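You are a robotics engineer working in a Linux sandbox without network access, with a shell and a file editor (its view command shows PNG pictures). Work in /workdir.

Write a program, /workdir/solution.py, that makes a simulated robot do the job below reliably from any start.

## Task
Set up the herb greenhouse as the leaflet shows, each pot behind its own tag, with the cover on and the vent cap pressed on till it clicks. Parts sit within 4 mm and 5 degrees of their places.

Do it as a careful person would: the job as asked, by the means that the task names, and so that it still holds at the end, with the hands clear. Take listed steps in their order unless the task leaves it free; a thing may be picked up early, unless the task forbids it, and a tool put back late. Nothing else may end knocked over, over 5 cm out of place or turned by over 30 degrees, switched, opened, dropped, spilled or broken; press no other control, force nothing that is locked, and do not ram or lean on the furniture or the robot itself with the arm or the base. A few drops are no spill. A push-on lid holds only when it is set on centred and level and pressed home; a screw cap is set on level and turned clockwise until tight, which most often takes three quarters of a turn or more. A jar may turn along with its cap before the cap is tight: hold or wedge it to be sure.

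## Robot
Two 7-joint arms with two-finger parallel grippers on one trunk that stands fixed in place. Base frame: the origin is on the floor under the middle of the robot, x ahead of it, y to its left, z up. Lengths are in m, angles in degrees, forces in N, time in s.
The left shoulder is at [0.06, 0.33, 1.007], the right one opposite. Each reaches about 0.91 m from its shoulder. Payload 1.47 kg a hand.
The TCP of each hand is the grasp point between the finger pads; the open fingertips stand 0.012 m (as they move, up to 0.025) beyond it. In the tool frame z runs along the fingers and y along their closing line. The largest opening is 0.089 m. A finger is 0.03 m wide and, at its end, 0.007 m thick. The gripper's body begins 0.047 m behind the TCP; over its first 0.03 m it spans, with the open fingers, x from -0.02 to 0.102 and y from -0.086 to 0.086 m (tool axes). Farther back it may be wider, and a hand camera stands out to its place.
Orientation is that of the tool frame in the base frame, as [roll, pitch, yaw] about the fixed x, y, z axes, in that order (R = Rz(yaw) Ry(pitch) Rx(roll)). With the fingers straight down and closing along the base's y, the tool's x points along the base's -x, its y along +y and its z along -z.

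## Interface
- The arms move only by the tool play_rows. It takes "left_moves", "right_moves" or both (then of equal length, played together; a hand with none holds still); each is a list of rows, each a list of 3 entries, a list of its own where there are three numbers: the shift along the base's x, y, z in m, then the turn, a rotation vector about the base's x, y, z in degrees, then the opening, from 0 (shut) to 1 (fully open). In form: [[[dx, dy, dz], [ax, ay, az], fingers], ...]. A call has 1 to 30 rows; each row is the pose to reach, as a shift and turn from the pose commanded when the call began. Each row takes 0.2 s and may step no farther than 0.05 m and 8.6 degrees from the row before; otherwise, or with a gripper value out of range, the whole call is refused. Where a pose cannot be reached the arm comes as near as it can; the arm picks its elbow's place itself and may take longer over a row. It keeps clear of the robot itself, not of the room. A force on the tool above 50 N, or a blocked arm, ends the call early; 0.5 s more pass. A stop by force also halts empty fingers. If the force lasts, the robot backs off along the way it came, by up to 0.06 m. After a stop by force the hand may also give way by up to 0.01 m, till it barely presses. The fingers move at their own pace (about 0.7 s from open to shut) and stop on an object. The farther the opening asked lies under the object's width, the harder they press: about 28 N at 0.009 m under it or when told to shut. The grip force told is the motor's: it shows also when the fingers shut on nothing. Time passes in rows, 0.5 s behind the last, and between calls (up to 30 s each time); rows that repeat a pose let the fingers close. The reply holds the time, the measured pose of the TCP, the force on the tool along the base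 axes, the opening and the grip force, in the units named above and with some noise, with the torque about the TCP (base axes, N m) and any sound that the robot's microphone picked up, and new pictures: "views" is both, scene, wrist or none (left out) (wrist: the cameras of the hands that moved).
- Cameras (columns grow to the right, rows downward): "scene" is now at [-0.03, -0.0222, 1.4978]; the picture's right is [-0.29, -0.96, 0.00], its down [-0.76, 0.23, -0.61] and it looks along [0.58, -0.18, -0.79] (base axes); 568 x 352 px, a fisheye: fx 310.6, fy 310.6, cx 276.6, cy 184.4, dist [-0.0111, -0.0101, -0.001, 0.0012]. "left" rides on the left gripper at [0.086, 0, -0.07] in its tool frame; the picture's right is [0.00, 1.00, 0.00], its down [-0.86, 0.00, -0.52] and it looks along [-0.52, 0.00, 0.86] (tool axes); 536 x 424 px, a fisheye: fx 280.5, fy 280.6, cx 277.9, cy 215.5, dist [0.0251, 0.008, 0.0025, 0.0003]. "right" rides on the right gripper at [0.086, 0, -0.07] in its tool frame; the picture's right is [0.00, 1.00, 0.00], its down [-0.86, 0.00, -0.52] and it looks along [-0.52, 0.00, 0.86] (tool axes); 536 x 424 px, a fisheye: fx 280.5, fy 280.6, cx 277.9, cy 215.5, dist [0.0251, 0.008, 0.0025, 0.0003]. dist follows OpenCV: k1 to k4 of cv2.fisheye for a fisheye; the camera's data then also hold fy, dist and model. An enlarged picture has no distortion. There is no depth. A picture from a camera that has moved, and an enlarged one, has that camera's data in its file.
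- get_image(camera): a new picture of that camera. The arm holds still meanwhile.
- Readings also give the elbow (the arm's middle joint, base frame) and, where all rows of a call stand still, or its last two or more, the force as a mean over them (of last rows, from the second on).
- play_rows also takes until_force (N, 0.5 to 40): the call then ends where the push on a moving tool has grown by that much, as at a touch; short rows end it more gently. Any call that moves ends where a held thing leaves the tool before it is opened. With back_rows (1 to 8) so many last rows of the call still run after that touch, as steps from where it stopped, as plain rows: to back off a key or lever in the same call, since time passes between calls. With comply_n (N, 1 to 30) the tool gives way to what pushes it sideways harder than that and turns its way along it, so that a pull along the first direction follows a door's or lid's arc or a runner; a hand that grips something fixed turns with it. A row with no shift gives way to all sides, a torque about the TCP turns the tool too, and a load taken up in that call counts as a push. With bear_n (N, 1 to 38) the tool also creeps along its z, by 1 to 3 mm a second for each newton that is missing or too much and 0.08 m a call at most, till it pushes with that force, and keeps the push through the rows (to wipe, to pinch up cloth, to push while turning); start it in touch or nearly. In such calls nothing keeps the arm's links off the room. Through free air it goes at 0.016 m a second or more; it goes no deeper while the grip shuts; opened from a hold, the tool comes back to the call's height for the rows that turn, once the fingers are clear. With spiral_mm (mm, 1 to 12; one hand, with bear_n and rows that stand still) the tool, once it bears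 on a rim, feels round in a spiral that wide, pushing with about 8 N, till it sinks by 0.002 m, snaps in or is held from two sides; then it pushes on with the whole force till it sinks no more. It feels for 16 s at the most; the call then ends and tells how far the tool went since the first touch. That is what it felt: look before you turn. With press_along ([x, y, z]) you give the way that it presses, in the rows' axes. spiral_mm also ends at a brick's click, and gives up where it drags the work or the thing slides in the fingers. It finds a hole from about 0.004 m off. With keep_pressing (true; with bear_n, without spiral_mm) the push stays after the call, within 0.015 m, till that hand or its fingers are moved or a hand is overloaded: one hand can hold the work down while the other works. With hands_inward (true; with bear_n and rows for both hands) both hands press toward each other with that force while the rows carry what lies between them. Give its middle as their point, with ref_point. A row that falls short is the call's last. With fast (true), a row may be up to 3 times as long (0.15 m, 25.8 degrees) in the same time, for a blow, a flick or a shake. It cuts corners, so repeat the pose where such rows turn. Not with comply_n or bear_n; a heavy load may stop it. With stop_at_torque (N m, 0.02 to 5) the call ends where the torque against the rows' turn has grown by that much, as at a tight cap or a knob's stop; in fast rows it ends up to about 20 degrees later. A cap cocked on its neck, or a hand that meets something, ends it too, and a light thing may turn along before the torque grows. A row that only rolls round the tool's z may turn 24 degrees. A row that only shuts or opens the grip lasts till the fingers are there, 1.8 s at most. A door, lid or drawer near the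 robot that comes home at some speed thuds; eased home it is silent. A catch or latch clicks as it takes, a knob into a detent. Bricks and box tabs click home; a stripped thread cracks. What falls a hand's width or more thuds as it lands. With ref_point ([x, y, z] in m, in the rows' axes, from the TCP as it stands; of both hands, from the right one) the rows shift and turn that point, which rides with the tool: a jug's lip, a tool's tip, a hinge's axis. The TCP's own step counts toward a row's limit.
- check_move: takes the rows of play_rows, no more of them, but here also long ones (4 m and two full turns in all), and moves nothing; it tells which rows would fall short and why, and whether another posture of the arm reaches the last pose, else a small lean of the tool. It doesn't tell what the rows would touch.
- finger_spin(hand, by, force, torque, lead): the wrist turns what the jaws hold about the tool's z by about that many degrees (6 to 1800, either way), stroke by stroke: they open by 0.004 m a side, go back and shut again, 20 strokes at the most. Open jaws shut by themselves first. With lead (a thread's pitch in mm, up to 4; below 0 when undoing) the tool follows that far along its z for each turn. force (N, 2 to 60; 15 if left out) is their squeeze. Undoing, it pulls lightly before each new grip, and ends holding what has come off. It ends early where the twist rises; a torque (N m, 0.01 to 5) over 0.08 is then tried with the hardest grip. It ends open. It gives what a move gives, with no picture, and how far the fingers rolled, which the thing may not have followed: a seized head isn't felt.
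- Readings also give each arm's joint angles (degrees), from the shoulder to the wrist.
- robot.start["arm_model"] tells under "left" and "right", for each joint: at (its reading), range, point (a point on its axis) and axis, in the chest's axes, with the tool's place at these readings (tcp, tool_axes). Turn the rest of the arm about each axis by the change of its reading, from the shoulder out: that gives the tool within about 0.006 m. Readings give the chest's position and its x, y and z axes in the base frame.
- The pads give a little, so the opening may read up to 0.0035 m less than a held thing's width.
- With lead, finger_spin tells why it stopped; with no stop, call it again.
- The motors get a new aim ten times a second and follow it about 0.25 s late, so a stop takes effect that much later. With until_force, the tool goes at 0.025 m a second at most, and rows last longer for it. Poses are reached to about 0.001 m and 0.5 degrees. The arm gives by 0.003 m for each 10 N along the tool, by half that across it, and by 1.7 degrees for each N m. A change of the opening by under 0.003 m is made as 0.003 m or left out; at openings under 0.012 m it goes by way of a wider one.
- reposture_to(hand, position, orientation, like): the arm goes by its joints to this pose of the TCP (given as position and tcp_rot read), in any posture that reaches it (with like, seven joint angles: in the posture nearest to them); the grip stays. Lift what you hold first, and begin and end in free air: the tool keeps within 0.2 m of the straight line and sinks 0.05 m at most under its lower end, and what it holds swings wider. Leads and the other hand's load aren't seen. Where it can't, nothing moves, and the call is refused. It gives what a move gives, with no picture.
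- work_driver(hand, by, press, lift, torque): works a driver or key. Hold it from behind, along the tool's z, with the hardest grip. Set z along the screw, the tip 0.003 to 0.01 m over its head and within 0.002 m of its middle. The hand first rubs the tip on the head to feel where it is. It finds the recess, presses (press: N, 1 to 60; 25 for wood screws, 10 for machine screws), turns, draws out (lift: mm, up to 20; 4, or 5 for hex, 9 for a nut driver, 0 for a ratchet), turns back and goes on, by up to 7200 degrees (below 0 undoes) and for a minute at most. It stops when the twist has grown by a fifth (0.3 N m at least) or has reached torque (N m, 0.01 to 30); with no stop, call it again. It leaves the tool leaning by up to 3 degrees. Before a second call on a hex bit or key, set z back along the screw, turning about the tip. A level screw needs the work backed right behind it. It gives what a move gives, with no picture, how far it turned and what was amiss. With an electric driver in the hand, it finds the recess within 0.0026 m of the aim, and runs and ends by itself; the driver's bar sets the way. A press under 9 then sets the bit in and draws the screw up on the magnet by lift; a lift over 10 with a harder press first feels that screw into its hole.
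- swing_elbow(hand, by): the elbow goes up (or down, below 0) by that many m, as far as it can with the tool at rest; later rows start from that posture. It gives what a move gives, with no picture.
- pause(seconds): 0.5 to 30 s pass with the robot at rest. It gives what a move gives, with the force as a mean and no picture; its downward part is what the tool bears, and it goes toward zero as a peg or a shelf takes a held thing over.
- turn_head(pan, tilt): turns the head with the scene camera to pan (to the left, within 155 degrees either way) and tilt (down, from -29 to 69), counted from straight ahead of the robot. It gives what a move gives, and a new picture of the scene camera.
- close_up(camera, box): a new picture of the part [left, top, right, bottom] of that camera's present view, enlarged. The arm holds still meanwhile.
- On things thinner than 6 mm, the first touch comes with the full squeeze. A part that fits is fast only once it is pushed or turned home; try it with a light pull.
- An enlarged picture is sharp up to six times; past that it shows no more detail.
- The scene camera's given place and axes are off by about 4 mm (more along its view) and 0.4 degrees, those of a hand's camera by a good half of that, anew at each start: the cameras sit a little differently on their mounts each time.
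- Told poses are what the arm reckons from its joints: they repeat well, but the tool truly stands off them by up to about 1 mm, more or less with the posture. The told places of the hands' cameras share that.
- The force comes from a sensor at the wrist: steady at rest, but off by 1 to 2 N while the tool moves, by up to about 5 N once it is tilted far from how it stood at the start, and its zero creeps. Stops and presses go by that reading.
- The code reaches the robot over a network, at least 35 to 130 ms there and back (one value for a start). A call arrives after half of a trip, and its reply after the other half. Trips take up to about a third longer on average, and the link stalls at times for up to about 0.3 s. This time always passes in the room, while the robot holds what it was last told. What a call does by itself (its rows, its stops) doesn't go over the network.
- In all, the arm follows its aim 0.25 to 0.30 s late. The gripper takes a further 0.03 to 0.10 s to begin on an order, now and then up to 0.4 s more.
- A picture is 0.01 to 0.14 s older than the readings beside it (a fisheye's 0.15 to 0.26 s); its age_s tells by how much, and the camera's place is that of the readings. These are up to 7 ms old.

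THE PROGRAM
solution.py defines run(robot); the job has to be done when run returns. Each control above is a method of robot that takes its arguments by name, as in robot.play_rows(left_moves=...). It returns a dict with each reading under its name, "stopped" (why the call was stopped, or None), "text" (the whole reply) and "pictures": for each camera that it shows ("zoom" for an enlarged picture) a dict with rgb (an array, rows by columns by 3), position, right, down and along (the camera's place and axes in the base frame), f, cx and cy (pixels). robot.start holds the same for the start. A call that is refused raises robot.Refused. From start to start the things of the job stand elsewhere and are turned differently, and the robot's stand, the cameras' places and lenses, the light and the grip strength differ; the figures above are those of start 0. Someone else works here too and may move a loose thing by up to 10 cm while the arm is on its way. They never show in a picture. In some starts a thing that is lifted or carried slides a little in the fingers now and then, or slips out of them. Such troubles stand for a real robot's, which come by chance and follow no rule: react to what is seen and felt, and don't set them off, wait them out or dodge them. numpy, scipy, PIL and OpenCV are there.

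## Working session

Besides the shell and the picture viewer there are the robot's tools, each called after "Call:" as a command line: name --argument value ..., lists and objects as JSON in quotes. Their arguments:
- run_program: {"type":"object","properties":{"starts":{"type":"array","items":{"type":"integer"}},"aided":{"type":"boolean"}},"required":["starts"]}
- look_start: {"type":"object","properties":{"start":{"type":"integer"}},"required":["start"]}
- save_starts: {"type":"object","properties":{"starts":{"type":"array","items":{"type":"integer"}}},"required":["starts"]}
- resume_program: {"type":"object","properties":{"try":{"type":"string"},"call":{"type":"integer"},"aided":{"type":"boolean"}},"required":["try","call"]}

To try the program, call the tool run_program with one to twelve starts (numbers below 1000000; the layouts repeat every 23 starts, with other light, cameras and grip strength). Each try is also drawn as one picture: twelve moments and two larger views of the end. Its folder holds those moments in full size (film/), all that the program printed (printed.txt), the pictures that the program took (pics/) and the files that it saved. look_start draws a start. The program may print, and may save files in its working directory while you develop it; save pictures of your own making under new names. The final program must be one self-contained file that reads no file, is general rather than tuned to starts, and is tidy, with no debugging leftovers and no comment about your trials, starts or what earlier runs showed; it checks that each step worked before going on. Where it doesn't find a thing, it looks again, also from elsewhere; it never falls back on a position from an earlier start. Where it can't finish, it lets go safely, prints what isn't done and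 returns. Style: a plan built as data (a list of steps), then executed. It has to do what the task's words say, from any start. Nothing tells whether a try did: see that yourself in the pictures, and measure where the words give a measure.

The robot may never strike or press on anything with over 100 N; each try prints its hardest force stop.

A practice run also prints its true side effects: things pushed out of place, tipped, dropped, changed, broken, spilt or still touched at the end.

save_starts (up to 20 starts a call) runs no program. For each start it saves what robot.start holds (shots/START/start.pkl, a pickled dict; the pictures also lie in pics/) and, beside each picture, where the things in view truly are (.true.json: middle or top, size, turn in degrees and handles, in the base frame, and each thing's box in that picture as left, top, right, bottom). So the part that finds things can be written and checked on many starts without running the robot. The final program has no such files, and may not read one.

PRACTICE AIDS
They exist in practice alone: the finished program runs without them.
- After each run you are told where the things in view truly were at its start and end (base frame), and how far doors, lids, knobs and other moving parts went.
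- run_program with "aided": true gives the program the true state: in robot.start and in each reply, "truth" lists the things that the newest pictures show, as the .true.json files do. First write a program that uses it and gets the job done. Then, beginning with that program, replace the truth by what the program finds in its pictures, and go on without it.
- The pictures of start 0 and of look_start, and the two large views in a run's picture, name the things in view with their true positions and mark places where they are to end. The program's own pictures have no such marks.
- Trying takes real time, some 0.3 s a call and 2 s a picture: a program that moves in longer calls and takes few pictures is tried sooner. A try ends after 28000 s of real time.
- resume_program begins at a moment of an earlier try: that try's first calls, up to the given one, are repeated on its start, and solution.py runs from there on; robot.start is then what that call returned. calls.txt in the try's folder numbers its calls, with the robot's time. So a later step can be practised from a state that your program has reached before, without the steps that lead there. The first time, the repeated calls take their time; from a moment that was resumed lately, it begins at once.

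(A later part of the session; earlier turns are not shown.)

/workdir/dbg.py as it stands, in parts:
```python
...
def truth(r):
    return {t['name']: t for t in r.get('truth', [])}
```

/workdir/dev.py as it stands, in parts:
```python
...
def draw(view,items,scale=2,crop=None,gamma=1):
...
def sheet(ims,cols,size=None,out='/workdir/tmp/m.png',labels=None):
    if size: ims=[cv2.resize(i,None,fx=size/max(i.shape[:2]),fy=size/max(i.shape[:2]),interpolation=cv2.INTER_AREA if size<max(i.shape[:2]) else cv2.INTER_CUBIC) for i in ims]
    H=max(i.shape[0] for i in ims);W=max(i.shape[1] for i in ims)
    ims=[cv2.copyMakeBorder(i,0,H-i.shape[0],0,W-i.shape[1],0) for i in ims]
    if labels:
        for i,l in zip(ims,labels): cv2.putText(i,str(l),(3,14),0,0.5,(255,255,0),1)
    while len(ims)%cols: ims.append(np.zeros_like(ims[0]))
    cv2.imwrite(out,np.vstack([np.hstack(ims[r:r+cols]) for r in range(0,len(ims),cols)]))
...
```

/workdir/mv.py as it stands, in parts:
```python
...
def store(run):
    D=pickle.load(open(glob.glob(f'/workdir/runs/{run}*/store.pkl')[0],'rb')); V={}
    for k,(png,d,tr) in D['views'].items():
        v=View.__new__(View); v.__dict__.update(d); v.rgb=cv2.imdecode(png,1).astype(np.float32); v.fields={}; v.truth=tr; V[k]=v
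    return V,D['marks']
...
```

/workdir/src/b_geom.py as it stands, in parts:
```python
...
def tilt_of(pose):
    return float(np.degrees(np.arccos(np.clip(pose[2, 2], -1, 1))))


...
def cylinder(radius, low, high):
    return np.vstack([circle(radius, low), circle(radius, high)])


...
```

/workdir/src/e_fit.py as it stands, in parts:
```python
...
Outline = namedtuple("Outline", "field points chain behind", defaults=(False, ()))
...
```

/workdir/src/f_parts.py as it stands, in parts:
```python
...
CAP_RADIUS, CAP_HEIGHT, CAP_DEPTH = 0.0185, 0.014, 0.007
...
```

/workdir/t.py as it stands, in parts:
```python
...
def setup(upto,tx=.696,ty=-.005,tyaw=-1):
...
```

```bash
cd /workdir && sed -n 1,330p src/h_job.py
```

```text
# ---------------------------------------------------------------- finding the parts

Find = namedtuple("Find", "score pose rest")
POOR_FIT, GOOD_FIT, SURE_FIT = 0.4, 0.55, 0.85
COARSE, FINE = (0.006, 0.003, 0.0015), (0.004, 0.002, 0.001, 0.0005)
SEARCH_PASSES = ((3, 2, 1, 0.8), (1.2, 1, 0.8))
HEAD_POSES = ((0, 44), (12, 50), (-12, 38))
SURVEY_AT, SURVEY_RADIUS = [np.array((0.69, y, TABLE)) for y in (0.15, -0.15, 0.45, -0.45)], 0.22
HOVER_TILTS, HOVER_SHIFTS = range(15, 55, 5), (0, 0.07, -0.07)
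CARRY_GAP, CARRY_MARGIN = 0.02, 0.014


def merit(found, enough=0.6):
    return found.support * min(1.0, found.seen / enough)


def best_of(finds):
    return max(finds, key=lambda find: find.score, default=Find(0.0, None, None))


def around(pose, outlines, margin):
    """The corners of a box round the outlines of a part."""
    points = place(pose, np.vstack([outline.points for outline in outlines]))
    return box(*zip(points.min(0) - margin, points.max(0) + margin))


class Workbench:
    """What is known of the parts, and the means to look for them."""

    def __init__(self, robot):
        self.robot = robot
        self.arms = [Arm(robot, "left"), Arm(robot, "right")]
        self.worker = None
        self.parts = make_parts()
        self.trough = self.parts["trough"]
        self.table = TABLE
        self.fixtures = {}
        self.head_turns = 0

    def others(self, part):
        return [other for other in self.parts.values() if other is not part and other.pose is not None]

    def obstacles(self, part):
        """All that is known to stand on the table, but for one part."""
        groups = [other.solids() for other in self.others(part)] + list(self.fixtures.values())
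        return [body for group in groups for body in group]

    def retire(self, arm):
        """Takes an empty hand to its place at the side, and the arm into its usual posture."""
        if arm is self.worker:
            with suppress(Trouble):
                self.travel(arm, arm.home)
        arm.go_home()

    def use(self, arm):
        """Parks the other arm, or both."""
        for idle in self.arms:
            if idle is not arm and norm(between(idle.aim, idle.home)[:3]) > 0.01:
                self.retire(idle)
        self.worker = arm

    def travel(self, arm, goal, descend=True):
        """Takes the hand and its load straight up, across with a gap over all that is in the way, and down."""
        body = hand_points(max(arm.width, arm.opening))
        if arm.load:
            body = np.vstack([body, place(arm.held, arm.load.skin)])
        start, end = arm.posture(arm.aim), arm.posture(goal)
        count = int(max(norm((end - start)[:3]) / 0.01, norm((end - start)[3:]) / 4)) + 2
        line = np.array([pose_of(at[:3], lean(*at[3:])) for at in np.linspace(start, end, count)])
        relief = Relief(self.obstacles(arm.load), self.table + BOARD, CARRY_MARGIN)
        lifts = np.maximum(0, CARRY_GAP - relief.gap(place(line, body)))
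        ramps = 0.015 * np.maximum(0, np.abs(np.arange(count) - np.arange(count)[:, None]) - 1)
        path = [shifted(pose, lift * UP) for pose, lift in zip(line, (lifts - ramps).max(1))]
        arm.move(*path, goal if descend else path[-1], step=0.03 if arm.load else 0.04, settle=3)

    def hover(self, part, point, distance, earlier=()):
        """Brings a hand's camera over a point, where it has a clear view that differs from the earlier ones."""
        relief = Relief(self.obstacles(part), self.table)
        ring, steps = point + circle(0.5 * part.radius, 0, count=12), np.linspace(0.05, 0.6, 20)[:, None, None]
        choices = []
        for arm, tilt, shift in product(self.arms, HOVER_TILTS, HOVER_SHIFTS):
            axes = lean(heading(point - arm.shoulder), tilt)
            pose = pose_of(point - axes @ (distance * arm.mount[:3, 2] + arm.mount[:3, 3] + (0, shift, 0)), axes)
            eye = place(pose, arm.mount[:3, 3])
            hidden = np.mean(relief.gap(np.swapaxes(ring + steps * (eye - ring), 0, 1)) < 0)
            sameness = sum(max(0, 1 - norm((eye - view.pose[:3, 3])[:2]) / 0.14) for view in earlier)
            cost = arm.strain(pose) + 1.5 * (arm is not self.worker) + 2 * hidden + sameness + 3 * abs(shift)
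            choices.append((cost, arm, pose))
        _, arm, pose = min(choices, key=lambda choice: choice[0])
        self.use(arm)
        if arm.contorted():
            self.retire(arm)
        arm.opening = FULL_OPENING
        self.travel(arm, pose, descend=False)
        if arm.mount_support < 0.9:
            arm.calibrate(arm.look())
        return arm

    def masked(self, view, part):
        """A view without the other parts of the same colour."""
        colour = part.shape.colour
        return view.past(body for other in self.others(part) if colour and other.shape.colour == colour
                         for body in other.solids())

    def judge(self, views, part, pose, rest, reaches):
        """Fits a part that is taken to lie in a certain way."""
        found = fit(views, pose, rest.outlines, part.spread(0.005, 0 if rest.steady else 8, 5), reaches, part.centre)
        score, colour = merit(found), part.shape.colour
        if colour:
            score *= min(1.0, 0.4 + 1.5 * max(painted(view, found.pose, rest.outlines, colour) for view in views))
        return Find(score, found.pose, rest)

    def search(self, view, part, middle, radius):
        """The likenesses of a part within radius of middle; in any pose if it may have been upset."""
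        view, cell = self.masked(view, part), part.shape.cell
        origin, finds = pose_of((*middle[:2], self.table)), []
        for steady in (True, False) if part.upset else (True,):
            peaks = [Find(score, pose, rest) for rest in part.shape.rests if rest.steady == steady
                     for score, pose in sweep(view, rest.outlines, origin @ np.array(rest.poses), radius, cell, 4)]
            for peak in sorted(peaks, key=lambda find: -find.score)[:4 if steady else 8]:
                find = best_of(self.judge([view], part, peak.pose, peak.rest, cell * np.array(reaches))
                               for reaches in SEARCH_PASSES)
                finds.append(find._replace(pose=self.levelled(view, part, find, peak.pose[2, 3])))
        return sorted(finds, key=lambda find: -find.score)

    def levelled(self, view, part, find, level):
        """One view tells distance poorly: slides a find along the line of sight to where it can rest."""
        if view.from_afar:
            return view.slid(find.pose, level)
        lowest = part.skin[:, 2].min()
        for support in part.shape.supports if find.rest.steady else ():
            if -0.0075 < find.pose[2, 3] + lowest - self.table - support < 0.0025:
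                return view.slid(find.pose, self.table + support - lowest)
        return find.pose

    def look_round(self):
        """The head camera's view with the arms out of the way, from a new head pose each time."""
        self.use(None)
        pan, tilt = HEAD_POSES[self.head_turns % len(HEAD_POSES)]
        self.head_turns += 1
        return View(self.robot.turn_head(pan=pan, tilt=tilt)["pictures"]["scene"])

    def survey(self, *parts):
        """Finds parts roughly, anywhere on the table, with the head's camera."""
        wide, square = self.look_round(), rectangle(2 * SURVEY_RADIUS, 2 * SURVEY_RADIUS, 0.03)
        views = [View(close_up(self.robot, "scene", wide, square + middle)) for middle in SURVEY_AT]
        for part in parts:
            find = best_of(find for view, middle in zip(views, SURVEY_AT)
                           for find in self.search(view, part, middle, SURVEY_RADIUS))
            if find.score > POOR_FIT:
                self.note(part, find.pose)

    def note(self, part, pose):
        """Takes down where a part is; all that sits in the trough goes with it."""
        if part is self.trough:
            pose = upright(pose[:3, 3], nearest(yaw_of(pose), 0, 180))
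            self.table = pose[2, 3]
        if part.placed and part.pose is not None:
            for other in self.others(part):
                if other.placed:
                    other.pose = pose @ inv(part.pose) @ other.pose
        if not part.placed and not part.upset:
            part.first_pose = pose
            self.fixtures[part.name] = [place(pose, body) for body in part.shape.holder]
        part.pose = pose

    def look_closer(self, part, guess, wide):
        """Fits a part to enlarged views from two sides."""
        middle, views = place(guess.pose, part.centre), []
        for _ in range(2):
            arm = self.hover(part, middle, 0.19 + 0.45 * part.radius, views or [wide])
            views.append(self.masked(arm.look(middle + box(*[(-part.radius - 0.01, part.radius + 0.01)] * 3)), part))
        finds = [guess] + [find for view in views for find in self.search(view, part, middle, 0.025)[:4]]
        finds = [self.judge(views, part, find.pose, find.rest, (0.008,) + COARSE + (0.001,)) for find in finds]
        return best_of(find._replace(score=find.score + 0.04 * find.rest.steady) for find in finds), views

    def right_way_up(self, views, part, pose):
        """Tells a part's underside from its top by the face that a view shows best."""
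        if not part.shape.hollow:
            return pose
        slants = [unit((view.pose - pose)[:3, 3]) @ pose[:3, 2] for view in views]
        slant, view = max(zip(slants, views), key=lambda pair: abs(pair[0]))
        if abs(slant) < 0.4:
            return part.alike(pose, flips=True)
        hollow_shown, top_shown = (pose, part.flipped(pose))[::1 if slant < 0 else -1]
        found = fit([view], hollow_shown, part.shape.hollow, (0.0005, 0.0005, 0, 0, 0, 0), (0.001, 0.0007))
        return hollow_shown if found.support > 0.5 else top_shown

    def places_to_look(self, part):
        """Where it was; where the head's camera sees it; then all along the table. With each, how far to stand off."""
        for anew in (False, True):
            if anew:
                self.survey(part)
            yield from ((part.middle(), farther) for farther in (1.0, 1.4, 1.4))
        yield from ((point, 1.7) for point in SURVEY_AT)

    def find(self, part):
        """Finds a part exactly, with a hand's camera."""
        wides = []
        for point, farther in self.places_to_look(part):
            wides.append(self.hover(part, point, farther * (0.2 + 0.45 * part.radius), wides).look())
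            find, views = best_of(self.search(wides[-1], part, point, 0.12 * farther)), wides[-1:]
            if find.score > POOR_FIT and (part.upset or find.score < GOOD_FIT):
                find, views = self.look_closer(part, find, wides[-1])
            if find.score > GOOD_FIT:
                self.note(part, part.alike(self.right_way_up(views, part, find.pose)))
                part.rest, part.views, part.height_known = find.rest, views, part is self.trough
                return
            part.upset = part is not self.trough
        raise Trouble(f"the {part.name} is nowhere to be seen")


# ---------------------------------------------------------------- choosing grips

# The hand meets the part with a lean (azimuth, tilt, roll, share off the pads' middle) and brings it to target.
# Its purpose is "seat", "aside" (to a free place) or "shove" (with one finger, off what it lies against).
Move = namedtuple("Move", "cost purpose arm hold lean target", defaults=[None] * 5)
Picks = namedtuple("Picks", "leans tools costs")
NO_MOVE = Move(np.inf)
TILTS = range(-35, 65, 5)
EASY, AWKWARD, HOPELESS = 1.8, 2.8, 6.0
SHOVE = 0.03


def cheapest(moves):
    return min(moves, key=lambda move: move.cost, default=NO_MOVE)


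def shove_inset(hold):
    """How far the open hand stands off centre when one finger is over the part's edge."""
    return (hold.opening - 0.65 * hold.width) / 2


class Chooser:
    """Weighs the ways to take a part and to set it down, among the things that stand on the table."""

    def __init__(self, bench, part, failures=()):
        self.bench, self.part, self.failures = bench, part, failures
        self.near, self.wide = (Relief(bench.obstacles(part), bench.table, margin) for margin in (0, 0.006))
        self.firsts = [other.first_pose[:3, 3] for other in bench.parts.values() if other.first_pose is not None]
        self.front = min(first[0] for first in self.firsts)

    def tool(self, pose, hold, angles):
        """The tool's pose for a grip, as deep as what lies under the part allows."""
        point = place(pose, hold.point)
        floor = max(self.near.under(point), place(pose, self.part.skin)[:, 2].min())
        return pinch(point, hold.width, np.clip(point[2] - floor - 0.001, 0.001, hold.depth), *angles)

    def crowding(self, tools, opening, allowed):
        """The cost of a hand's being near things, where it may stay higher by allowed."""
        points = place(tools, hand_points(opening))
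        lift, wide_lift = (np.maximum(0, -relief.gap(points)) for relief in (self.near, self.wide))
        beyond = np.maximum(0, lift - allowed)
        return (0.3 * np.minimum(1, lift / allowed) + np.minimum(beyond / 0.001, 2 + beyond / 0.005)
                + 0.4 * np.minimum(1, (wide_lift - lift) / 0.01))

    def reachable(self, arm, pose, hold):
        """The leans with which an arm can reach for the part in a pose."""
        axes = [axis for axis in np.array(hold.axes) @ pose[:3, :3].T if abs(axis[2]) < 0.65]
        leans = np.array([(heading(axis) - 90, tilt, np.degrees(np.arcsin(axis[2])), off) for axis in axes
                          for tilt in TILTS for off in ((0, 0.3, -0.3) if self.part.upset else (0,))]).reshape(-1, 4)
        tools = np.array([self.tool(pose, hold, angles) for angles in leans]).reshape(-1, 4, 4)
        costs = np.maximum(arm.strain(tools), arm.strain(pose_of(0.08 * UP) @ tools))
        costs += np.abs(leans[:, 3]) + (leans[:, 2] / 50) ** 2 + 0.4 * (self.bench.worker not in (None, arm))
        for failed in self.failures:
            costs += 1.5 * (norm(tools[:, :3, :3] - failed[:3, :3], axis=(1, 2)) < 0.4) * (apart(failed, pose) < 0.07)
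        return Picks(*(column[costs < HOPELESS / 2] for column in (leans, tools, costs)))

    def picks(self, arm, pose, hold):
        picks = self.reachable(arm, pose, hold)
        spare = 0.5 * (hold is not self.part.holds[0])
        return picks._replace(costs=picks.costs + self.crowding(picks.tools, hold.opening, 0.002) + spare)

    def carry(self, purpose, arm, pose, hold, picks, target):
        """The cheapest of the picks for bringing the part from pose to target, in any spin that fits."""
        targets = np.array([target @ upright((0, 0, 0), spin) for spin in self.part.shape.spins])
        ends = targets[:, None] @ inv(pose) @ picks.tools
        swing = np.abs(ends[..., :3, :3] - picks.tools[:, :3, :3]).sum((-1, -2))
        costs = picks.costs + arm.strain(ends) + 0.03 * swing + 4 * ends[..., 2, 1] ** 2
        spins, rows = np.unravel_index(np.argsort(costs, axis=None)[:400], costs.shape)
        allowed = self.part.setting.drop if purpose == "seat" else 0.004
        costs = costs[spins, rows] + self.crowding(ends[spins, rows], hold.release, allowed)
        return cheapest(Move(cost, purpose, arm, hold, picks.leans[row], targets[spin])
                        for cost, spin, row in zip(costs, spins, rows))

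    def to_seat(self, pose):
        part, hold = self.part, self.part.holds[0]
        least, best, most = hold.pitches
        moves = []
        for arm in self.bench.arms:
            leans, tools, costs = self.picks(arm, pose, hold)
            up = pose[:3, 2] @ tools[:, :3, :3]
            pitch = np.degrees(np.arctan2(up[:, 0], -up[:, 2]))
            costs = costs + 0.8 * (1 - 1 / (1 + ((pitch - best) / 18) ** 2))
            picks = Picks(*(column[(pitch > least - 1) & (pitch < most + 1)] for column in (leans, tools, costs)))
            moves.append(self.carry("seat", arm, pose, hold, picks, part.seat_pose()))
        return cheapest(moves)

    def free_poses(self, pitches):
        """Poses on free parts of the table: in front of the trough, and where parts stood at first."""
        part, bench = self.part, self.bench
        if not part.shape.stable:
            return [part.first_pose]
        spots = [(self.front, bench.trough.pose[1, 3] + y, bench.table) for y in (0, 0.07, -0.07)]
        spots += [(x, y, bench.table + BOARD) for x, y, _ in self.firsts]
        poses = [pose_of(spot) @ laid(part.shape.solids, 0, yaw, pitch) for spot in spots for pitch in pitches
                 for yaw in (range(0, 360, 30) if pitch % 180 else [0])]
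        swollen = part.centre + 1.3 * (part.skin - part.centre)
        return [pose for pose in poses if self.wide.gap(place(pose, swollen)) > -0.012]

    def to_better_place(self):
        """The move to a free place that is cheapest together with the move from there to the seat."""
        part, best = self.part, NO_MOVE
        ways = [(arm, hold, self.picks(arm, part.pose, hold)) for arm in self.bench.arms for hold in part.holds]
        ways = [(arm, hold, Picks(*(column[np.argsort(picks.costs)[:150]] for column in picks)))
                for arm, hold, picks in ways]
        moves = [cheapest(self.carry("aside", arm, part.pose, hold, picks, target) for arm, hold, picks in ways)
                 for target in self.free_poses(part.shape.stable)]
        for move in sorted(moves, key=lambda move: move.cost)[:40]:
            if move.cost < min(best.cost, HOPELESS):
                best = cheapest([best, move._replace(cost=move.cost + self.to_seat(move.target).cost)])
        return best

    def shove(self):
        """The best way to push the part to where it has more room, and not toward the table's edge."""
        part, hold = self.part, self.part.holds[0]
        body, hand, moves = place(part.pose, part.skin), hand_points(hold.opening), []
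        roomy = Relief(self.bench.obstacles(part), self.bench.table, 0.02)
```

```bash
cd /workdir && sed -n 331,700p src/h_job.py; cat src/i_plan.py
```

```text
        for arm in self.bench.arms:
            for (angles, tool, cost), side in product(zip(*self.reachable(arm, part.pose, hold)), (1, -1)):
                way = side * unit(tool[:3, 1] * (1, 1, 0))
                path = place(tool, hand) + way * (shove_inset(hold) + np.linspace(0, SHOVE, 4))[:, None, None]
                lift = max(0, -self.near.gap(path).min()) / np.ptp(body[:, 2])
                end = body + SHOVE * way
                cost += 3 * max(0, lift - 0.2) + 10 * max(0, lift - 0.5) + (angles[2] / 15) ** 2
                cost += 4 * np.mean(roomy.under(end) > end[:, 2] + 0.003) + 2 * (self.near.gap(end) < -0.004)
                cost += 3 * (way[0] < -0.2 and end[:, 0].mean() < self.front - 0.01)
                moves.append(Move(AWKWARD + cost, "shove", arm, hold, angles, shifted(part.pose, SHOVE * way)))
        return cheapest(moves)

    def best(self):
        move = self.to_seat(self.part.pose)
        if move.cost > EASY:
            detour = self.to_better_place()
            move = cheapest([move, detour._replace(cost=detour.cost + 0.3)])
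        if move.cost > AWKWARD:
            move = cheapest([move, self.shove()])
        if move.cost > HOPELESS:
            raise Trouble(f"no hand can get at the {self.part.name}")
        return move


# ---------------------------------------------------------------- handling the parts

PRESS_LIMIT = 44
MOVES_PER_TRY = 5


class Job(Workbench):
    def __init__(self, robot):
        super().__init__(robot)
        self.failures = []
        self.clicked = False

    def approach(self, part, move):
        """Brings the open hand over a part, looks at it once more and tells the tool's pose for the grip."""
        arm, hold, rest = move.arm, move.hold, part.rest
        chooser = Chooser(self, part)
        self.use(arm)
        arm.opening = hold.opening
        self.travel(arm, shifted(chooser.tool(part.pose, hold, move.lean), 0.05 * UP), descend=False)
        view = self.masked(arm.look(around(part.pose, rest.close, 0.012)), part)
        spread = part.spread(0.002, 0 if rest.steady else 2, 2)
        pose = part.flipped(part.pose) if part.shape.hollow and tilt_of(part.pose) > 90 else part.pose
        found = max((fit(part.views + [view], pose, rest.close, spread, reaches, hold.point)
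                     for reaches in (FINE[1:], COARSE + FINE[2:])), key=merit)
        check = fit([view], found.pose, rest.close, part.spread(0.0003, 0, 0), (0.001,))
        if merit(check, 0.3) < POOR_FIT:
            raise Trouble(f"the {part.name} is no longer where it was")
        part.pose = found.pose @ inv(pose) @ part.pose
        return chooser.tool(part.pose, hold, move.lean)

    def shove(self, part, move):
        arm, push = move.arm, (move.target - part.pose)[:3, 3]
        start = shifted(self.approach(part, move), shove_inset(move.hold) * unit(push))
        path = place(start, hand_points(move.hold.opening)) + np.linspace(0 * push, push, 4)[:, None]
        lift = max(0, 0.001 - Relief(self.obstacles(part), self.table).gap(path).min())
        self.failures.append(start)
        part.upset = True
        if arm.move(shifted(start, 0.05 * UP), shifted(start, lift * UP), step=0.005, until_force=3):
            arm.rise(-0.002)
        arm.move(shifted(arm.aim, push), step=0.004)
        arm.rise(0.05)
        part.pose = move.target

    def take(self, part, move):
        arm, hold = move.arm, move.hold
        goal = self.approach(part, move)
        self.failures.append(goal)
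        flat = place(part.pose, hold.point)[2] < place(part.pose, part.skin)[:, 2].min() + 0.004
        if arm.move(shifted(goal, 0.04 * UP), shifted(goal, -0.004 * flat * UP), step=0.005, until_force=3):
            if arm.pose[2, 3] > goal[2, 3] + 0.004:
                raise Trouble(f"the fingers met something over the {part.name}")
            arm.rise(0.0005 if flat else 0.001)
        arm.grip(0)
        if abs(arm.width - hold.width + 0.001) > 0.004:
            arm.grip(hold.opening)
            raise Trouble(f"the fingers did not close on the {part.name}")
        self.failures.pop()
        arm.load, arm.hold, arm.held, part.upset = part, hold, inv(arm.pose) @ part.pose, True
        arm.held[1, 3] -= place(arm.held, hold.point)[1]
        arm.rise(0.03)

    def sight_load(self, arm, view):
        """Finds how the load sits in the fingers now."""
        part, pivot = arm.load, arm.hold.point
        slides = [np.zeros(6)] + [s * step for step in np.diag([0.004] * 3 + [6] * 3) for s in (1, -1)]
        finds = []
        for slide in slides:
            found = fit([view], nudged(part.pose, slide, pivot), part.shape.held, part.spread(0.002, 2, 3), FINE, pivot)
            finds.append(Find(merit(found, 0.25) - 0.04 * slide.any(), found.pose, None))
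            if finds[-1].score > SURE_FIT:
                break
        best = best_of(finds)
        if best.score < GOOD_FIT:
            raise Trouble(f"the {part.name} does not sit in the fingers as it should")
        part.pose = self.right_way_up([view], part, best.pose)
        arm.held = inv(arm.pose) @ part.pose
        if tilt_of(part.pose) > 90:
            raise Trouble(f"the {part.name} is upside down")

    def sight_trough(self, view):
        """Makes sure that the trough has not been moved meanwhile."""
        trough = self.trough
        found = fit([view], trough.pose, trough.shape.seated, (0.002, 0.002, 0, 0, 0, 1), COARSE)
        if found.support < SURE_FIT or apart(found.pose, trough.pose) > 0.003:
            find = best_of(self.search(view, trough, trough.pose[:3, 3], 0.12))
            if find.score > max(GOOD_FIT, merit(found) + 0.05) and apart(find.pose, trough.pose) > 0.003:
                self.note(trough, find.pose)
            elif found.seen > 0.15 and found.support < POOR_FIT:
                raise Trouble("the trough is no longer where it was")

    def sight_seat(self, view, part):
        seat = part.seat_pose()
        found = fit([view.past(part.solids())], seat, part.setting.mark, (0.002, 0.002, 0, 0, 0, 0), FINE)
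        if found.seen > 0.5 and found.support > 0.7:
            self.note(part.base, shifted(part.base.pose, (found.pose - seat)[:3, 3]))

    def deliver(self, part, move):
        arm, setting, spin = move.arm, part.setting, inv(part.seat_pose()) @ move.target

        def tool(height, shift=np.zeros(3)):
            return shifted(part.seat_pose() @ spin @ inv(arm.held), shift + height * UP)

        nearer, higher = setting.standoff
        self.travel(arm, tool(higher, -nearer * turn(lean_of(tool(0))[0] * UP)[:, 0]))
        view = arm.look()
        self.sight_load(arm, view)
        self.sight_trough(view if part.shape.clear else view.past(part.solids()))
        self.sight_seat(view, part)
        if apart(arm.aim, tool(0)) > 0.003:
            self.travel(arm, tool(higher), descend=False)
        relief, entered, drift = Relief(self.obstacles(part), self.table), False, np.zeros(3)
        for offset in setting.offsets:
            shift = part.seat_pose()[:3, :2] @ offset
            for height in () if entered else setting.heights:
                arm.move(tool(height, shift), step=0.015, settle=3)
                view = arm.look(np.vstack([place(pose, part.skin) for pose in (part.pose, part.seat_pose())]))
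                self.sight_load(arm, view)
                self.sight_seat(view, part)
                arm.aim = arm.pose
            room = relief.gap(place(tool(0), hand_points(move.hold.release)))
            lowest = np.clip(0.001 - room, setting.sink, setting.drop)
            over = min(setting.heights[-1] - 0.002, (part.pose - part.seat_pose())[2, 3])
            arm.move(tool(over, shift - drift), tool(lowest, shift - drift), step=0.0025, until_force=3)
            height = (part.pose - part.seat_pose())[2, 3]
            if height < max(0, lowest) + setting.slack:
                return self.let_go(arm, move.hold.release)
            entered = height < setting.entry
            drift = (drift + (arm.pose - tool(0, shift))[:3, 3] / 2) * (1, 1, 0)
            arm.rise(0.002 if entered else max(0.004, setting.heights[0] - height))
        raise Trouble(f"the {part.name} does not go down on its seat")

    def set_down(self, arm, target):
        goal = target @ inv(arm.held)
        self.travel(arm, shifted(goal, 0.025 * UP))
        arm.move(shifted(goal, -0.014 * UP), step=0.003, until_force=2.5)
        self.let_go(arm, arm.hold.opening)

    def let_go(self, arm, opening):
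        arm.load = None
        arm.grip(opening)
        arm.rise(0.05)

    def in_place(self, part, pose):
        seat = part.seat_pose()
        point = part.holds[0].point
        miss = place(pose, point) - place(seat, point)
        twist = min(abs(nearest(yaw_of(pose) - yaw_of(seat) - spin, 0, 360)) for spin in part.shape.spins)
        return (norm(miss[:2]) < 0.004 and abs(miss[2]) < 0.0035 and tilt_of(pose) < 4.5
                and (twist < 4.5 or part.shape.spins is ROUND))

    def seen_seated(self, part, view):
        seat = part.seat_pose()
        tilt = 1 if len(part.shape.seated) > 1 else 0
        found = fit([view], seat, part.shape.seated, part.spread(0.002, tilt, 2), FINE, part.holds[0].point)
        return found.pose if merit(found, 0.3) > GOOD_FIT and self.in_place(part, found.pose) else None

    # The steps of the plan, and their checks.

    def find_all(self, *parts):
        self.survey(*(part for part in parts if part.pose is None))

    def check_found(self, *parts):
        for part in parts:
            if part.pose is None:
                raise Trouble(f"the {part.name} is nowhere to be seen")

    def read_leaflet(self, trough):
        behind = box((0.22, 0.3), (-0.3, 0.3), (0, 0.27)) + trough.pose[:3, 3]
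        view = View(close_up(self.robot, "scene", self.look_round(), behind))
        corners = paper_corners(view)
        herbs = herbs_on_leaflet(view, corners)
        self.fixtures["leaflet"] = leaning_sheet(view, corners, self.table)
        for herb, y in zip(herbs, BAYS):
            for kind in ("pot", "tag"):
                self.parts[f"{herb} {kind}"].seat[1, 3] = y

    def put(self, part):
        """Brings a part to its seat; by way of a free place where no grip suits both ends."""
        part.placed = False
        if not part.upset:
            self.use(Chooser(self, part).to_seat(part.pose).arm)
        if part.upset or part.base is self.trough:
            self.find(self.trough)
        for _ in range(MOVES_PER_TRY):
            self.find(part)
            if self.in_place(part, part.pose):
                return
            move = Chooser(self, part, self.failures).best()
            if move.purpose == "shove":
                self.shove(part, move)
                continue
            self.take(part, move)
            if move.purpose == "seat":
                return self.deliver(part, move)
            self.set_down(move.arm, move.target)
        raise Trouble(f"the {part.name} can't be laid so that it can be put in")

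    def check_seated(self, part):
        seat = part.seat_pose()
        frame = around(seat, part.shape.seated, 0.008)
        view = self.worker.look(frame)
        pose = self.seen_seated(part, view)
        if pose is None:
            arm = self.hover(part, frame.mean(0), 0.17 + 0.3 * part.radius, [view])
            pose = self.seen_seated(part, arm.look(frame))
        if pose is None:
            part.placed = False
            raise Trouble(f"the {part.name} does not sit in its place")
        spot = place(pose, part.holds[0].point) - place(seat, part.holds[0].point)
        part.pose, part.placed, part.upset = shifted(seat, spot * (1, 1, 0)), True, False

    def press(self, cap):
        """Presses on the cap's middle with shut fingers, straight down, till it clicks."""
        arm, point = self.worker, place(cap.pose, CAP_HEIGHT * UP)
        poses = [pinch(point, 0, 0.0005, heading(point - arm.shoulder), tilt) for tilt in (18, 24, 30)]
        top = next((pose for pose in poses if arm.strain(pose) < 0.6), poses[-1])
        arm.grip(0)
        self.travel(arm, shifted(top, 0.01 * UP))
        if not arm.move(shifted(top, -0.006 * UP), step=0.003, until_force=3):
            raise Trouble("the fingers did not meet the cap")
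        rest, way = arm.force, np.zeros(6)
        while not self.clicked and arm.force[2] - rest[2] < PRESS_LIMIT and way[2] > -0.06:
            step = np.array([*(0.0004 * (arm.force - rest)[:2]), -0.003, 0, 0, 0])
            reply = arm.send([step / 2, step, step])
            self.clicked, way = bool(reply.get("heard")), way + step
            if reply["stopped"]:
                break
        if not reply["stopped"]:
            arm.send([-way * k / 6 for k in (1, 2, 3, 4, 5, 6, 6)])
        arm.aim = arm.pose
        arm.rise(0.05)
        arm.grip(FULL_OPENING)

    def check_clicked(self, cap):
        self.check_seated(cap)
        if not self.clicked:
            raise Trouble("the cap has not clicked")

    def look_over(self, *parts):
        """Puts back those parts that have not stayed in their places; a cover that lies on them is laid aside."""
        cover = self.parts["cover"]
        if cover.upset:
            self.find(cover)
            if Relief(self.trough.solids(), self.table).under(place(cover.pose, cover.skin)).max() > self.table + 0.01:
                move = Chooser(self, cover, self.failures).to_better_place()
                if move.cost > HOPELESS:
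                    raise Trouble("no hand can get at the cover")
                self.take(cover, move)
                self.set_down(move.arm, move.target)
        for part in parts:
            try:
                self.check_seated(part)
            except Trouble:
                part.upset = True
                self.put(part)
                self.check_seated(part)

    def check_placed(self, *parts):
        for part in parts:
            if not part.placed:
                raise Trouble(f"the {part.name} does not sit in its place")

    def unload(self, arm):
        """Sets the load down on a free place or, failing that, on whatever lies under it."""
        part, chooser = arm.load, Chooser(self, arm.load)
        picks = Picks(np.zeros((1, 4)), arm.pose[None], np.zeros(1))
        move = cheapest(chooser.carry("aside", arm, part.pose, arm.hold, picks, target)
                        for target in chooser.free_poses({0, *part.shape.stable, *[180] * len(part.shape.hollow)}))
        with suppress(Trouble):
            if move.cost < HOPELESS:
                self.set_down(arm, move.target)
        if arm.load:
            height = place(part.pose, part.skin)[:, 2].min() - self.table
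            with suppress(Trouble):
                arm.move(shifted(arm.aim, -(height + 0.005) * UP), step=0.005, until_force=2.5)
            self.let_go(arm, arm.hold.opening)

    def recover(self):
        """Empties the hand and lifts it clear. What has left it in the air is taken to have fallen straight."""
        arm = self.worker
        if arm and arm.load:
            self.unload(arm)
        for part in self.parts.values():
            if part.upset and part.pose is not None:
                gap = Relief(self.obstacles(part), self.table + BOARD).gap(place(part.pose, part.skin))
                part.pose = shifted(part.pose, -max(0, gap) * UP)
        if arm:
            with suppress(Trouble):
                arm.rise(0.08 if arm.stuck else 0.02)

    def park(self):
        self.use(None)


# ---------------------------------------------------------------- the plan

# After a failed try, the plan goes on from so many steps back.
Step = namedtuple("Step", "title action check parts back", defaults=[0])
POTS, TAGS = ([f"{herb} {kind}" for herb in HERBS] for kind in ("pot", "tag"))
PLAN = [
    Step("find the parts", Job.find_all, Job.check_found, ["trough", "deck", "cover", *POTS, "cap", *TAGS]),
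    Step("read the leaflet", Job.read_leaflet, Job.check_found, ["trough"]),
    Step("lay the deck in the trough", Job.put, Job.check_seated, ["deck"]),
    *(Step(f"hang the {pot} in its hole", Job.put, Job.check_seated, [pot]) for pot in POTS),
    *(Step(f"stick the {tag} in its slot", Job.put, Job.check_seated, [tag]) for tag in TAGS),
    Step("look over the pots and tags", Job.look_over, Job.check_placed, POTS + TAGS),
    Step("put the cover on", Job.put, Job.check_seated, ["cover"], back=1),
    Step("set the cap on the vent", Job.put, Job.check_seated, ["cap"]),
    Step("press the cap till it clicks", Job.press, Job.check_clicked, ["cap"], back=1),
]
TRIES = 6


def attempt(job, title, parts, *actions):
    """Runs the actions on the parts and tells whether all went well."""
    try:
        for action in actions:
            action(job, *(job.parts[name] for name in parts))
    except (Trouble, job.robot.Refused) as trouble:
        print(f"{title}: {trouble}")
        return False
    return True


def run(robot):
    job, index, failures = Job(robot), 0, [0] * len(PLAN)
    while index < len(PLAN) and max(failures) < TRIES:
        step = PLAN[index]
        if attempt(job, step.title, step.parts, step.action, step.check):
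            index += 1
        else:
            attempt(job, "freeing the hand", [], Job.recover)
            failures[index] += 1
            index -= step.back
    attempt(job, "parking", [], Job.park)
    undone = [step.title for step in PLAN[index:]]
    print("Not done: " + "; ".join(undone) if undone else "The greenhouse is set up.")
```

```bash
cd /workdir && cat zdbg.py zhooks.py zinj.py zcfg.py mv.py dev.py t.py
```

```text
# ======== development wrapper
import pickle, time as _time, traceback
np.set_printoptions(precision=1, suppress=True, linewidth=200)
LOG = open('log.txt', 'w')
STORE = {'views': {}, 'marks': []}
S = dict(call=0, tcall=0, time=0.0, truth={}, job=None, depth=0)
TN = {'trough': 'herb trough', 'deck': 'pot deck', 'cover': 'clear cover', 'cap': 'vent cap'}
def log(*a):
    print(f"[{S['call']:3d} {S['time']:5.1f}]" + ' ' * S['depth'], *a, file=LOG, flush=True)
def ps(p): return 'None' if p is None else f'{p[:3,3]*1000} y{yaw_of(p):.1f} t{tilt_of(p):.1f}'
def vs(part, pose, key):
    t = STORE['views'][key][2].get(TN.get(part.name, part.name))
    if t is None or pose is None: return ''
    mid = place(pose, part.centre)
    return f"| err {(mid - t['centre'])*1000} yaw {nearest(yaw_of(pose) - t['yaw'] - 90, 0, 180) if part.shape.spins is not ROUND else 0:.1f} true tilt {t['tilt']}"
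class Spy:
    def __init__(s, robot): s.r = robot; s.start = robot.start; s.Refused = robot.Refused
    def __getattr__(s, name):
        def call(**k):
            S['call'] += 1
            try: r = getattr(s.r, name)(**k)
            except s.Refused as e:
                log('REFUSED', name, e); raise
            S['time'] = r.get('time', S['time'])
            for t in r.get('truth', []) or []: S['truth'][t['name']] = (t, S['call']); S['tcall'] = S['call']
            if name in ('play_rows', 'reposture_to'):
                side = k.get('hand') or ('left' if 'left_moves' in k else 'right')
                log('.', side[0], name[:4], len(k.get(side + '_moves', [])), np.array(r[side + '_position']) * 1000, 'w', r[side + '_width'], 'g', r[side + '_grasp_force'], 'F', np.array(r[side + '_wrist_force']),
                    np.array(r[side + '_joint angles']).round().astype(int), (r['stopped'] or '')[:70], 'HEARD ' + str(r['heard']) if r.get('heard') else '')
            elif r.get('heard'): log('HEARD', r['heard'])
            return r
        return call
_vinit = View.__init__
def vinit(self, picture, *a, **k):
    _vinit(self, picture, *a, **k)
    self.key = S['call']
    if S['call']: STORE['views'][self.key] = (cv2.imencode('.png', self.rgb.astype(np.uint8))[1], self, {n: t for n, (t, w) in S['truth'].items() if w == S['tcall']})
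View.__init__ = vinit
FITS = []
_fit = fit
def fit(views, pose, outlines, *a, **k):
    f = _fit(views, pose, outlines, *a, **k); FITS.append((views, pose, outlines, f)); return f
def mark(label, view, pose, outlines):
    if pose is not None: STORE['marks'].append((label, view.key, pose, [tuple(o) for o in outlines], view.blockers))
def wrap(cls, name, after=None, before=None):
    f = getattr(cls, name)
    def g(self, *a, **k):
        n0 = len(FITS); out = None
        if before: log(before(self, *a, **k))
        S['depth'] += 1
        try:
            out = f(self, *a, **k); return out
        except Trouble as e:
            log('TROUBLE in', name, e); raise
        finally:
            S['depth'] -= 1
            if after:
                try: after(self, out, FITS[n0:], *a, **k)
                except Exception: log('dbg', traceback.format_exc()[-300:])
    setattr(cls, name, g)
def a_search(self, out, fits, view, part, *a, **k):
    if not out: return log('search', part.name, 'nothing')
    o = out[0]
    log('search', part.name, f'{o.score:.2f}', 'rest', part.shape.rests.index(o.rest) if False else [r is o.rest for r in part.shape.rests].index(True), ps(o.pose), vs(part, o.pose, view.key))
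    if o.score > 0.4 or not view.from_afar: mark('search ' + part.name, view, o.pose, o.rest.outlines)
def fitlog(label, part, fits, n=2):
    for views, p0, outl, f in sorted(fits, key=lambda x: -x[3].support)[:n]:
        log(label, part.name, f'sup {f.support:.2f} seen {f.seen:.2f} moved', between(p0, f.pose) * ([1000] * 3 + [1] * 3), '' if label == 'seat' else vs(part, f.pose, views[-1].key))
        mark(f'{label} {part.name}', views[-1], f.pose, outl)
wrap(Workbench, 'search', a_search)
_run = run
def run(robot):
    t0 = _time.process_time()
    try: _run(Spy(robot))
    except Exception: print(traceback.format_exc()[-900:])
    finally:
        log('end; cpu', _time.process_time() - t0)
        for k, (png, v, tr) in STORE['views'].items():
            STORE['views'][k] = (png, {a: b for a, b in v.__dict__.items() if a not in ('rgb', 'fields')}, tr)
        pickle.dump(STORE, open('store.pkl', 'wb'))
        print('calls', S['call'], 'time', S['time'])
def mv_(m): return f'{m.purpose} {m.cost:.2f} {m.arm.side[0]} {m.lean} -> {ps(m.target)}' if m.arm else 'none'
wrap(Arm, 'calibrate', lambda s, o, fits, v: log('calibrate', f'{fits[0][3].support:.2f}', between(CAMERA_MOUNT, s.mount) * ([1000] * 3 + [1] * 3)))
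wrap(Job, 'put', None, lambda s, p: f'=== PUT {p.name}')
def a_closer(s, o, f, part, guess, wide):
    find, views = o
    log('closer', part.name, f'{find.score:.2f}', 'rest', [r is find.rest for r in part.shape.rests].index(True), ps(find.pose), vs(part, find.pose, views[-1].key))
    for v in views: mark('closer ' + part.name, v, find.pose, find.rest.outlines)
wrap(Workbench, 'look_closer', a_closer)
wrap(Workbench, 'right_way_up', lambda s, o, f, v, p, q: p.shape.hollow and log('way up', ps(o), [round(x[3].support, 2) for x in f], vs(p, o, v[-1].key)))
wrap(Job, 'look_over', None, lambda s, *p: '=== LOOK OVER')
wrap(Job, 'approach', lambda s, o, f, p, m: f and (fitlog('take', p, f[:2], 1) or log(f'   check sup {f[2][3].support:.2f} seen {f[2][3].seen:.2f}')), lambda s, p, m: f'TAKE {p.name} {mv_(m)}')
wrap(Job, 'sight_load', lambda s, o, f, arm, v: fitlog(f'load({len(f)})', arm.load, f, 1))
wrap(Job, 'sight_trough', lambda s, o, f, v: fitlog('trough', s.trough, f[:1], 1))
wrap(Job, 'sight_seat', lambda s, o, f, v, p: p.setting.mark and fitlog('seat', p.base, [(a, b, c, d) for a, b, c, d in f], 1))
wrap(Job, 'let_go', None, lambda s, arm, o: f'let go {arm.load.name} over seat {(arm.load.pose - arm.load.seat_pose())[:3,3]*1000}')
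wrap(Job, 'check_seated', lambda s, o, f, p: fitlog('seated', p, f, 2))
wrap(Job, 'press', None, lambda s, p: '=== PRESS')
wrap(Job, 'recover', None, lambda s: '=== RECOVER')
wrap(Job, 'set_down', None, lambda s, arm, t: f'SET DOWN {ps(t)}')
PLAN[:] = [s._replace(action=getattr(Job, s.action.__name__), check=getattr(Job, s.check.__name__)) for s in PLAN]
# ---- practice only: open the fingers on the way, to rehearse picking fallen parts up again
import os
INJ = dict(left=dict(INJECT), rng=None)
_travel = Workbench.travel
def travel(self, arm, goal):
    if INJ['rng'] is None: INJ['rng'] = np.random.default_rng(SEED + int(abs(self.trough.pose[1, 3]) * 1e6) if self.trough.pose is not None else SEED)
    key = arm.load and next((k for k in INJ['left'] if k in arm.load.name and INJ['left'][k] > 0 and (k, arm.load.name) not in INJ), None)
    if not key: return _travel(self, arm, goal)
    INJ[(key, arm.load.name)] = True
    rng, play = INJ['rng'], arm.play
    def fake(poses, **k):
        n = int(rng.uniform(*WHEN) * len(poses)); poses = [arm.aim] + list(poses); rows = poses[1:n + 1]; last = poses[n]
        tw = np.append(np.zeros(3), rng.normal(size=3) * (1, 1, 0.5)); tw *= 7 / norm(tw)
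        rows += [nudged(last, tw * j) for j in range(1, rng.integers(1, 5))]
        more = poses[min(n + 1, len(poses) - 1)][:3, 3] - last[:3, 3]; end = rows[-1] if rows else last
        f = lambda p, o: [between(arm.aim, p)[:3].tolist(), between(arm.aim, p)[3:].tolist(), o]
        R = [f(p, 0.0) for p in rows][:26] + [f(shifted(end, more * (1, 1, 0) * j + 0.004 * j * UP), min(1, arm.hold.opening / FULL_OPENING)) for j in (1, 2, 2, 2)]
        log('INJECT DROP', arm.load.name, n, len(poses))
        arm.read(self.robot.play_rows(**{arm.side + '_moves': R})); arm.aim = arm.pose
        part, arm.load = arm.load, None; arm.opening = arm.hold.opening
        raise Trouble(f'(injected) {part.name} dropped')
    arm.play = fake
    try: _travel(self, arm, goal)
    finally: del arm.play
Workbench.travel = travel
INJECT = {'deck': 1, 'pot': 1, 'tag': 1, 'cover': 1, 'cap': 1}; SEED = 1; WHEN = (0.0, 0.9)
"""mv.py RUN cols size [filters]: overlays of logged fits"""
from dev import *
def store(run):
    D=pickle.load(open(glob.glob(f'/workdir/runs/{run}*/store.pkl')[0],'rb')); V={}
    for k,(png,d,tr) in D['views'].items():
        v=View.__new__(View); v.__dict__.update(d); v.rgb=cv2.imdecode(png,1).astype(np.float32); v.fields={}; v.truth=tr; V[k]=v
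    return V,D['marks']
if __name__=='__main__':
    V,M=store(sys.argv[1]); ims=[];lab=[]
    for label,k,pose,outl,bl in M:
        name=f'#{k}: {label}'
        if len(sys.argv)>4 and not any(all(b in name for b in a.split('+')) for a in sys.argv[4:]): continue
        v=copy(V[k]); v.blockers=bl
        ims.append(draw(v,[(pose,[Outline(*o) for o in outl])],2 if v.rgb.shape[1]<600 else 1,crop=120)); lab.append(name)
    sheet(ims,int(sys.argv[2]),int(sys.argv[3]),labels=lab)
import glob,pickle,json,sys
for f in sorted(glob.glob('/workdir/src/*.py')): exec(compile(open(f).read(),f,'exec'))
np.set_printoptions(precision=4,suppress=True,linewidth=170)
def toolpose(r,side): return pose_of(r[side+'_position'],Rotation.from_euler('xyz',r[side+'_tcp_rot'],degrees=True).as_matrix())
def loadpic(f):
    p=json.load(open(f[:-4]+'.json')); p['rgb']=cv2.imread(f)[:,:,::-1].copy(); return p
def draw(view,items,scale=2,crop=None,gamma=1):
    im=(255*(view.rgb[:,:,::-1]/255)**gamma).astype(np.uint8)
    im=cv2.resize(im,None,fx=scale,fy=scale,interpolation=cv2.INTER_CUBIC); allp=[]
    for pose,outlines in items:
        for o in outlines:
            P,N,_=trace(view,pose,o,2.5)
            for p in view.project(place(pose,P)):
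                q=(p+0.5)*scale-0.5; allp.append(q); cv2.circle(im,tuple(int(round(c*16)) for c in q),10,(255,0,255),-1,cv2.LINE_AA,4)
    if crop and allp:
        a=np.maximum(np.min(allp,0)-crop,0).astype(int); b=(np.max(allp,0)+crop).astype(int); im=im[a[1]:b[1],a[0]:b[0]]
    return im
def sheet(ims,cols,size=None,out='/workdir/tmp/m.png',labels=None):
    if size: ims=[cv2.resize(i,None,fx=size/max(i.shape[:2]),fy=size/max(i.shape[:2]),interpolation=cv2.INTER_AREA if size<max(i.shape[:2]) else cv2.INTER_CUBIC) for i in ims]
    H=max(i.shape[0] for i in ims);W=max(i.shape[1] for i in ims)
    ims=[cv2.copyMakeBorder(i,0,H-i.shape[0],0,W-i.shape[1],0) for i in ims]
    if labels:
        for i,l in zip(ims,labels): cv2.putText(i,str(l),(3,14),0,0.5,(255,255,0),1)
    while len(ims)%cols: ims.append(np.zeros_like(ims[0]))
    cv2.imwrite(out,np.vstack([np.hstack(ims[r:r+cols]) for r in range(0,len(ims),cols)]))
def observe(views,pose,outlines,reach=2):
    """edge rays: list of (view idx, outline idx, model points, normals, measured pixels)"""
    out=[]
    for j,v in enumerate(views):
        for i,o in enumerate(outlines):
            P,N,_=trace(v,pose,o,2.5)
            if len(P)==0: continue
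            px=v.project(place(pose,P)); off,fall=find_edges(v.field(o.field),px,N,reach); k=fall>0.05
            if k.any(): out.append((j,i,P[k],N[k],(px+N*off[:,None])[k]))
    return out
def ps(p): return f'{p[:3,3]*1000} yaw {yaw_of(p):.2f} tilt {tilt_of(p):.2f}'
from mv import *
import time
class Fake:
    start=pickle.load(open('shots/0/start.pkl','rb'))
def show(m): return f'{m.purpose} {m.cost:.2f} {m.arm.side[0]} w{m.hold.width:.3f} {m.lean.round(1)} -> {m.target[:3,3].round(3)} t{tilt_of(m.target):.0f}' if m.arm else 'none'
def setup(upto,tx=.696,ty=-.005,tyaw=-1):
    J=Job(Fake); P=J.parts
    J.note(P['trough'],upright((tx,ty,.74),tyaw))
    for n,(x,y,z,yaw) in {'deck':(.669,-.242,.765,92),'cover':(.675,-.373,.75,92),'basil pot':(.675,.245,.75,0),'chives pot':(.765,.245,.75,0),'sage pot':(.575,.235,.75,0),'basil tag':(.766,.345,.75,0),'chives tag':(.636,.345,.75,0),'sage tag':(.701,.345,.75,0),'cap':(.575,.345,.75,0)}.items(): J.note(P[n],upright((x,y+ty,z),yaw))
    for h,y in zip(HERBS,BAYS):
        for k in('pot','tag'): P[f'{h} {k}'].seat[1,3]=y
    for n in ['deck',*POTS,*TAGS,'cover','cap']:
        if n==upto: break
        P[n].pose=P[n].seat_pose(); P[n].placed=True
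    J.worker=J.arms[0]
    return J,P[upto]
def best(J,p):
    t0=time.time()
    try: r=show(Chooser(J,p).best())
    except Trouble as e: r=str(e)
    return r+f' {time.time()-t0:.1f}s'
if __name__=='__main__':
    V,M=store('024_start6'); J,p=setup('sage pot'); p.upset=True
    p.pose=[m[2] for m in M if m[0]=='closer sage pot'][0]; print('pot at wall',best(J,p))
    p.pose=shifted(p.pose,(-.03,0,0)); print('  after',best(J,p))
    J,p=setup('chives tag'); p.upset=True; p.pose=[m[2] for m in M if m[0]=='closer chives tag'][0]; print('tag on deck',best(J,p))
    J,p=setup('cap',.731,-.015,5); p.upset=True; p.pose=p.flipped(upright((.687,.141,.74))); print('cap flipped at wall',best(J,p))
    p.pose=upright((.687,.141,.74)); print('cap at wall',best(J,p))
    p.pose=p.flipped(upright((.62,.28,.75))); print('cap flipped',best(J,p))
    m=Chooser(J,p).best(); p.pose=m.target; print('  then',best(J,p))
    V,M=store('024_start8'); J,p=setup('cap'); p.pose=upright((.687,.141,.74))
    for k in (413,415,417,419): print(k,tilt_of(J.right_way_up([V[k]],p,upright((.6868,.1405,.741)))))
    for run in ('022_start0','022_start1','023_start2','023_start3','023_start4','023_start5','023_start7','024_start6'):
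        V,M=store(run)
        print(run,[round(fit([V[k]],p.flipped(q),p.shape.hollow,(0.0005, 0.0005, 0, 0, 0, 0), (0.001, 0.0007)).support,2) for l,k,q,*_ in M if l.endswith(' cap') and k>10])
    V,M=store('024_start8'); print([(k,round(fit([V[k]],p.flipped(q),p.shape.hollow,(0.0005, 0.0005, 0, 0, 0, 0), (0.001, 0.0007)).support,2)) for l,k,q,*_ in M if l.endswith(' cap') and k>10])
```

```bash
cd /workdir && cat > t2.py <<'E'
from t import *
V,M=store('024_start8'); J,p=setup('cap')
ks=[(l,k,q) for l,k,q,*_ in M if l.endswith(' cap') and k>400]
print([(l,k,round(tilt_of(q))) for l,k,q in ks][:20])
ims=[];lab=[]
seen=set()
for l,k,q in ks:
    if k in seen: continue
    seen.add(k)
    print(k,V[k].truth.get('vent cap',{}).get('centre'),V[k].truth.get('vent cap',{}).get('tilt'))
    im=draw(V[k],[(q,[Outline('green',cylinder(CAP_RADIUS,0,CAP_HEIGHT))])],2,crop=40,gamma=0.7); ims.append(im); lab.append(k)
sheet(ims[:8],4,380,labels=lab[:8])
E
python3 t2.py
```

```text
[('search cap', 402, 0), ('take cap', 404, 0), ('search cap', 413, 2), ('search cap', 415, 0), ('search cap', 417, 0), ('closer cap', 415, 1), ('closer cap', 417, 1), ('take cap', 419, 3)]
402 [0.575, 0.34, 0.757] 0
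404 [0.575, 0.34, 0.757] 0
413 [0.687, 0.141, 0.747] 180
415 [0.687, 0.141, 0.747] 180
417 [0.687, 0.141, 0.747] 180
419 [0.687, 0.141, 0.747] 180
```

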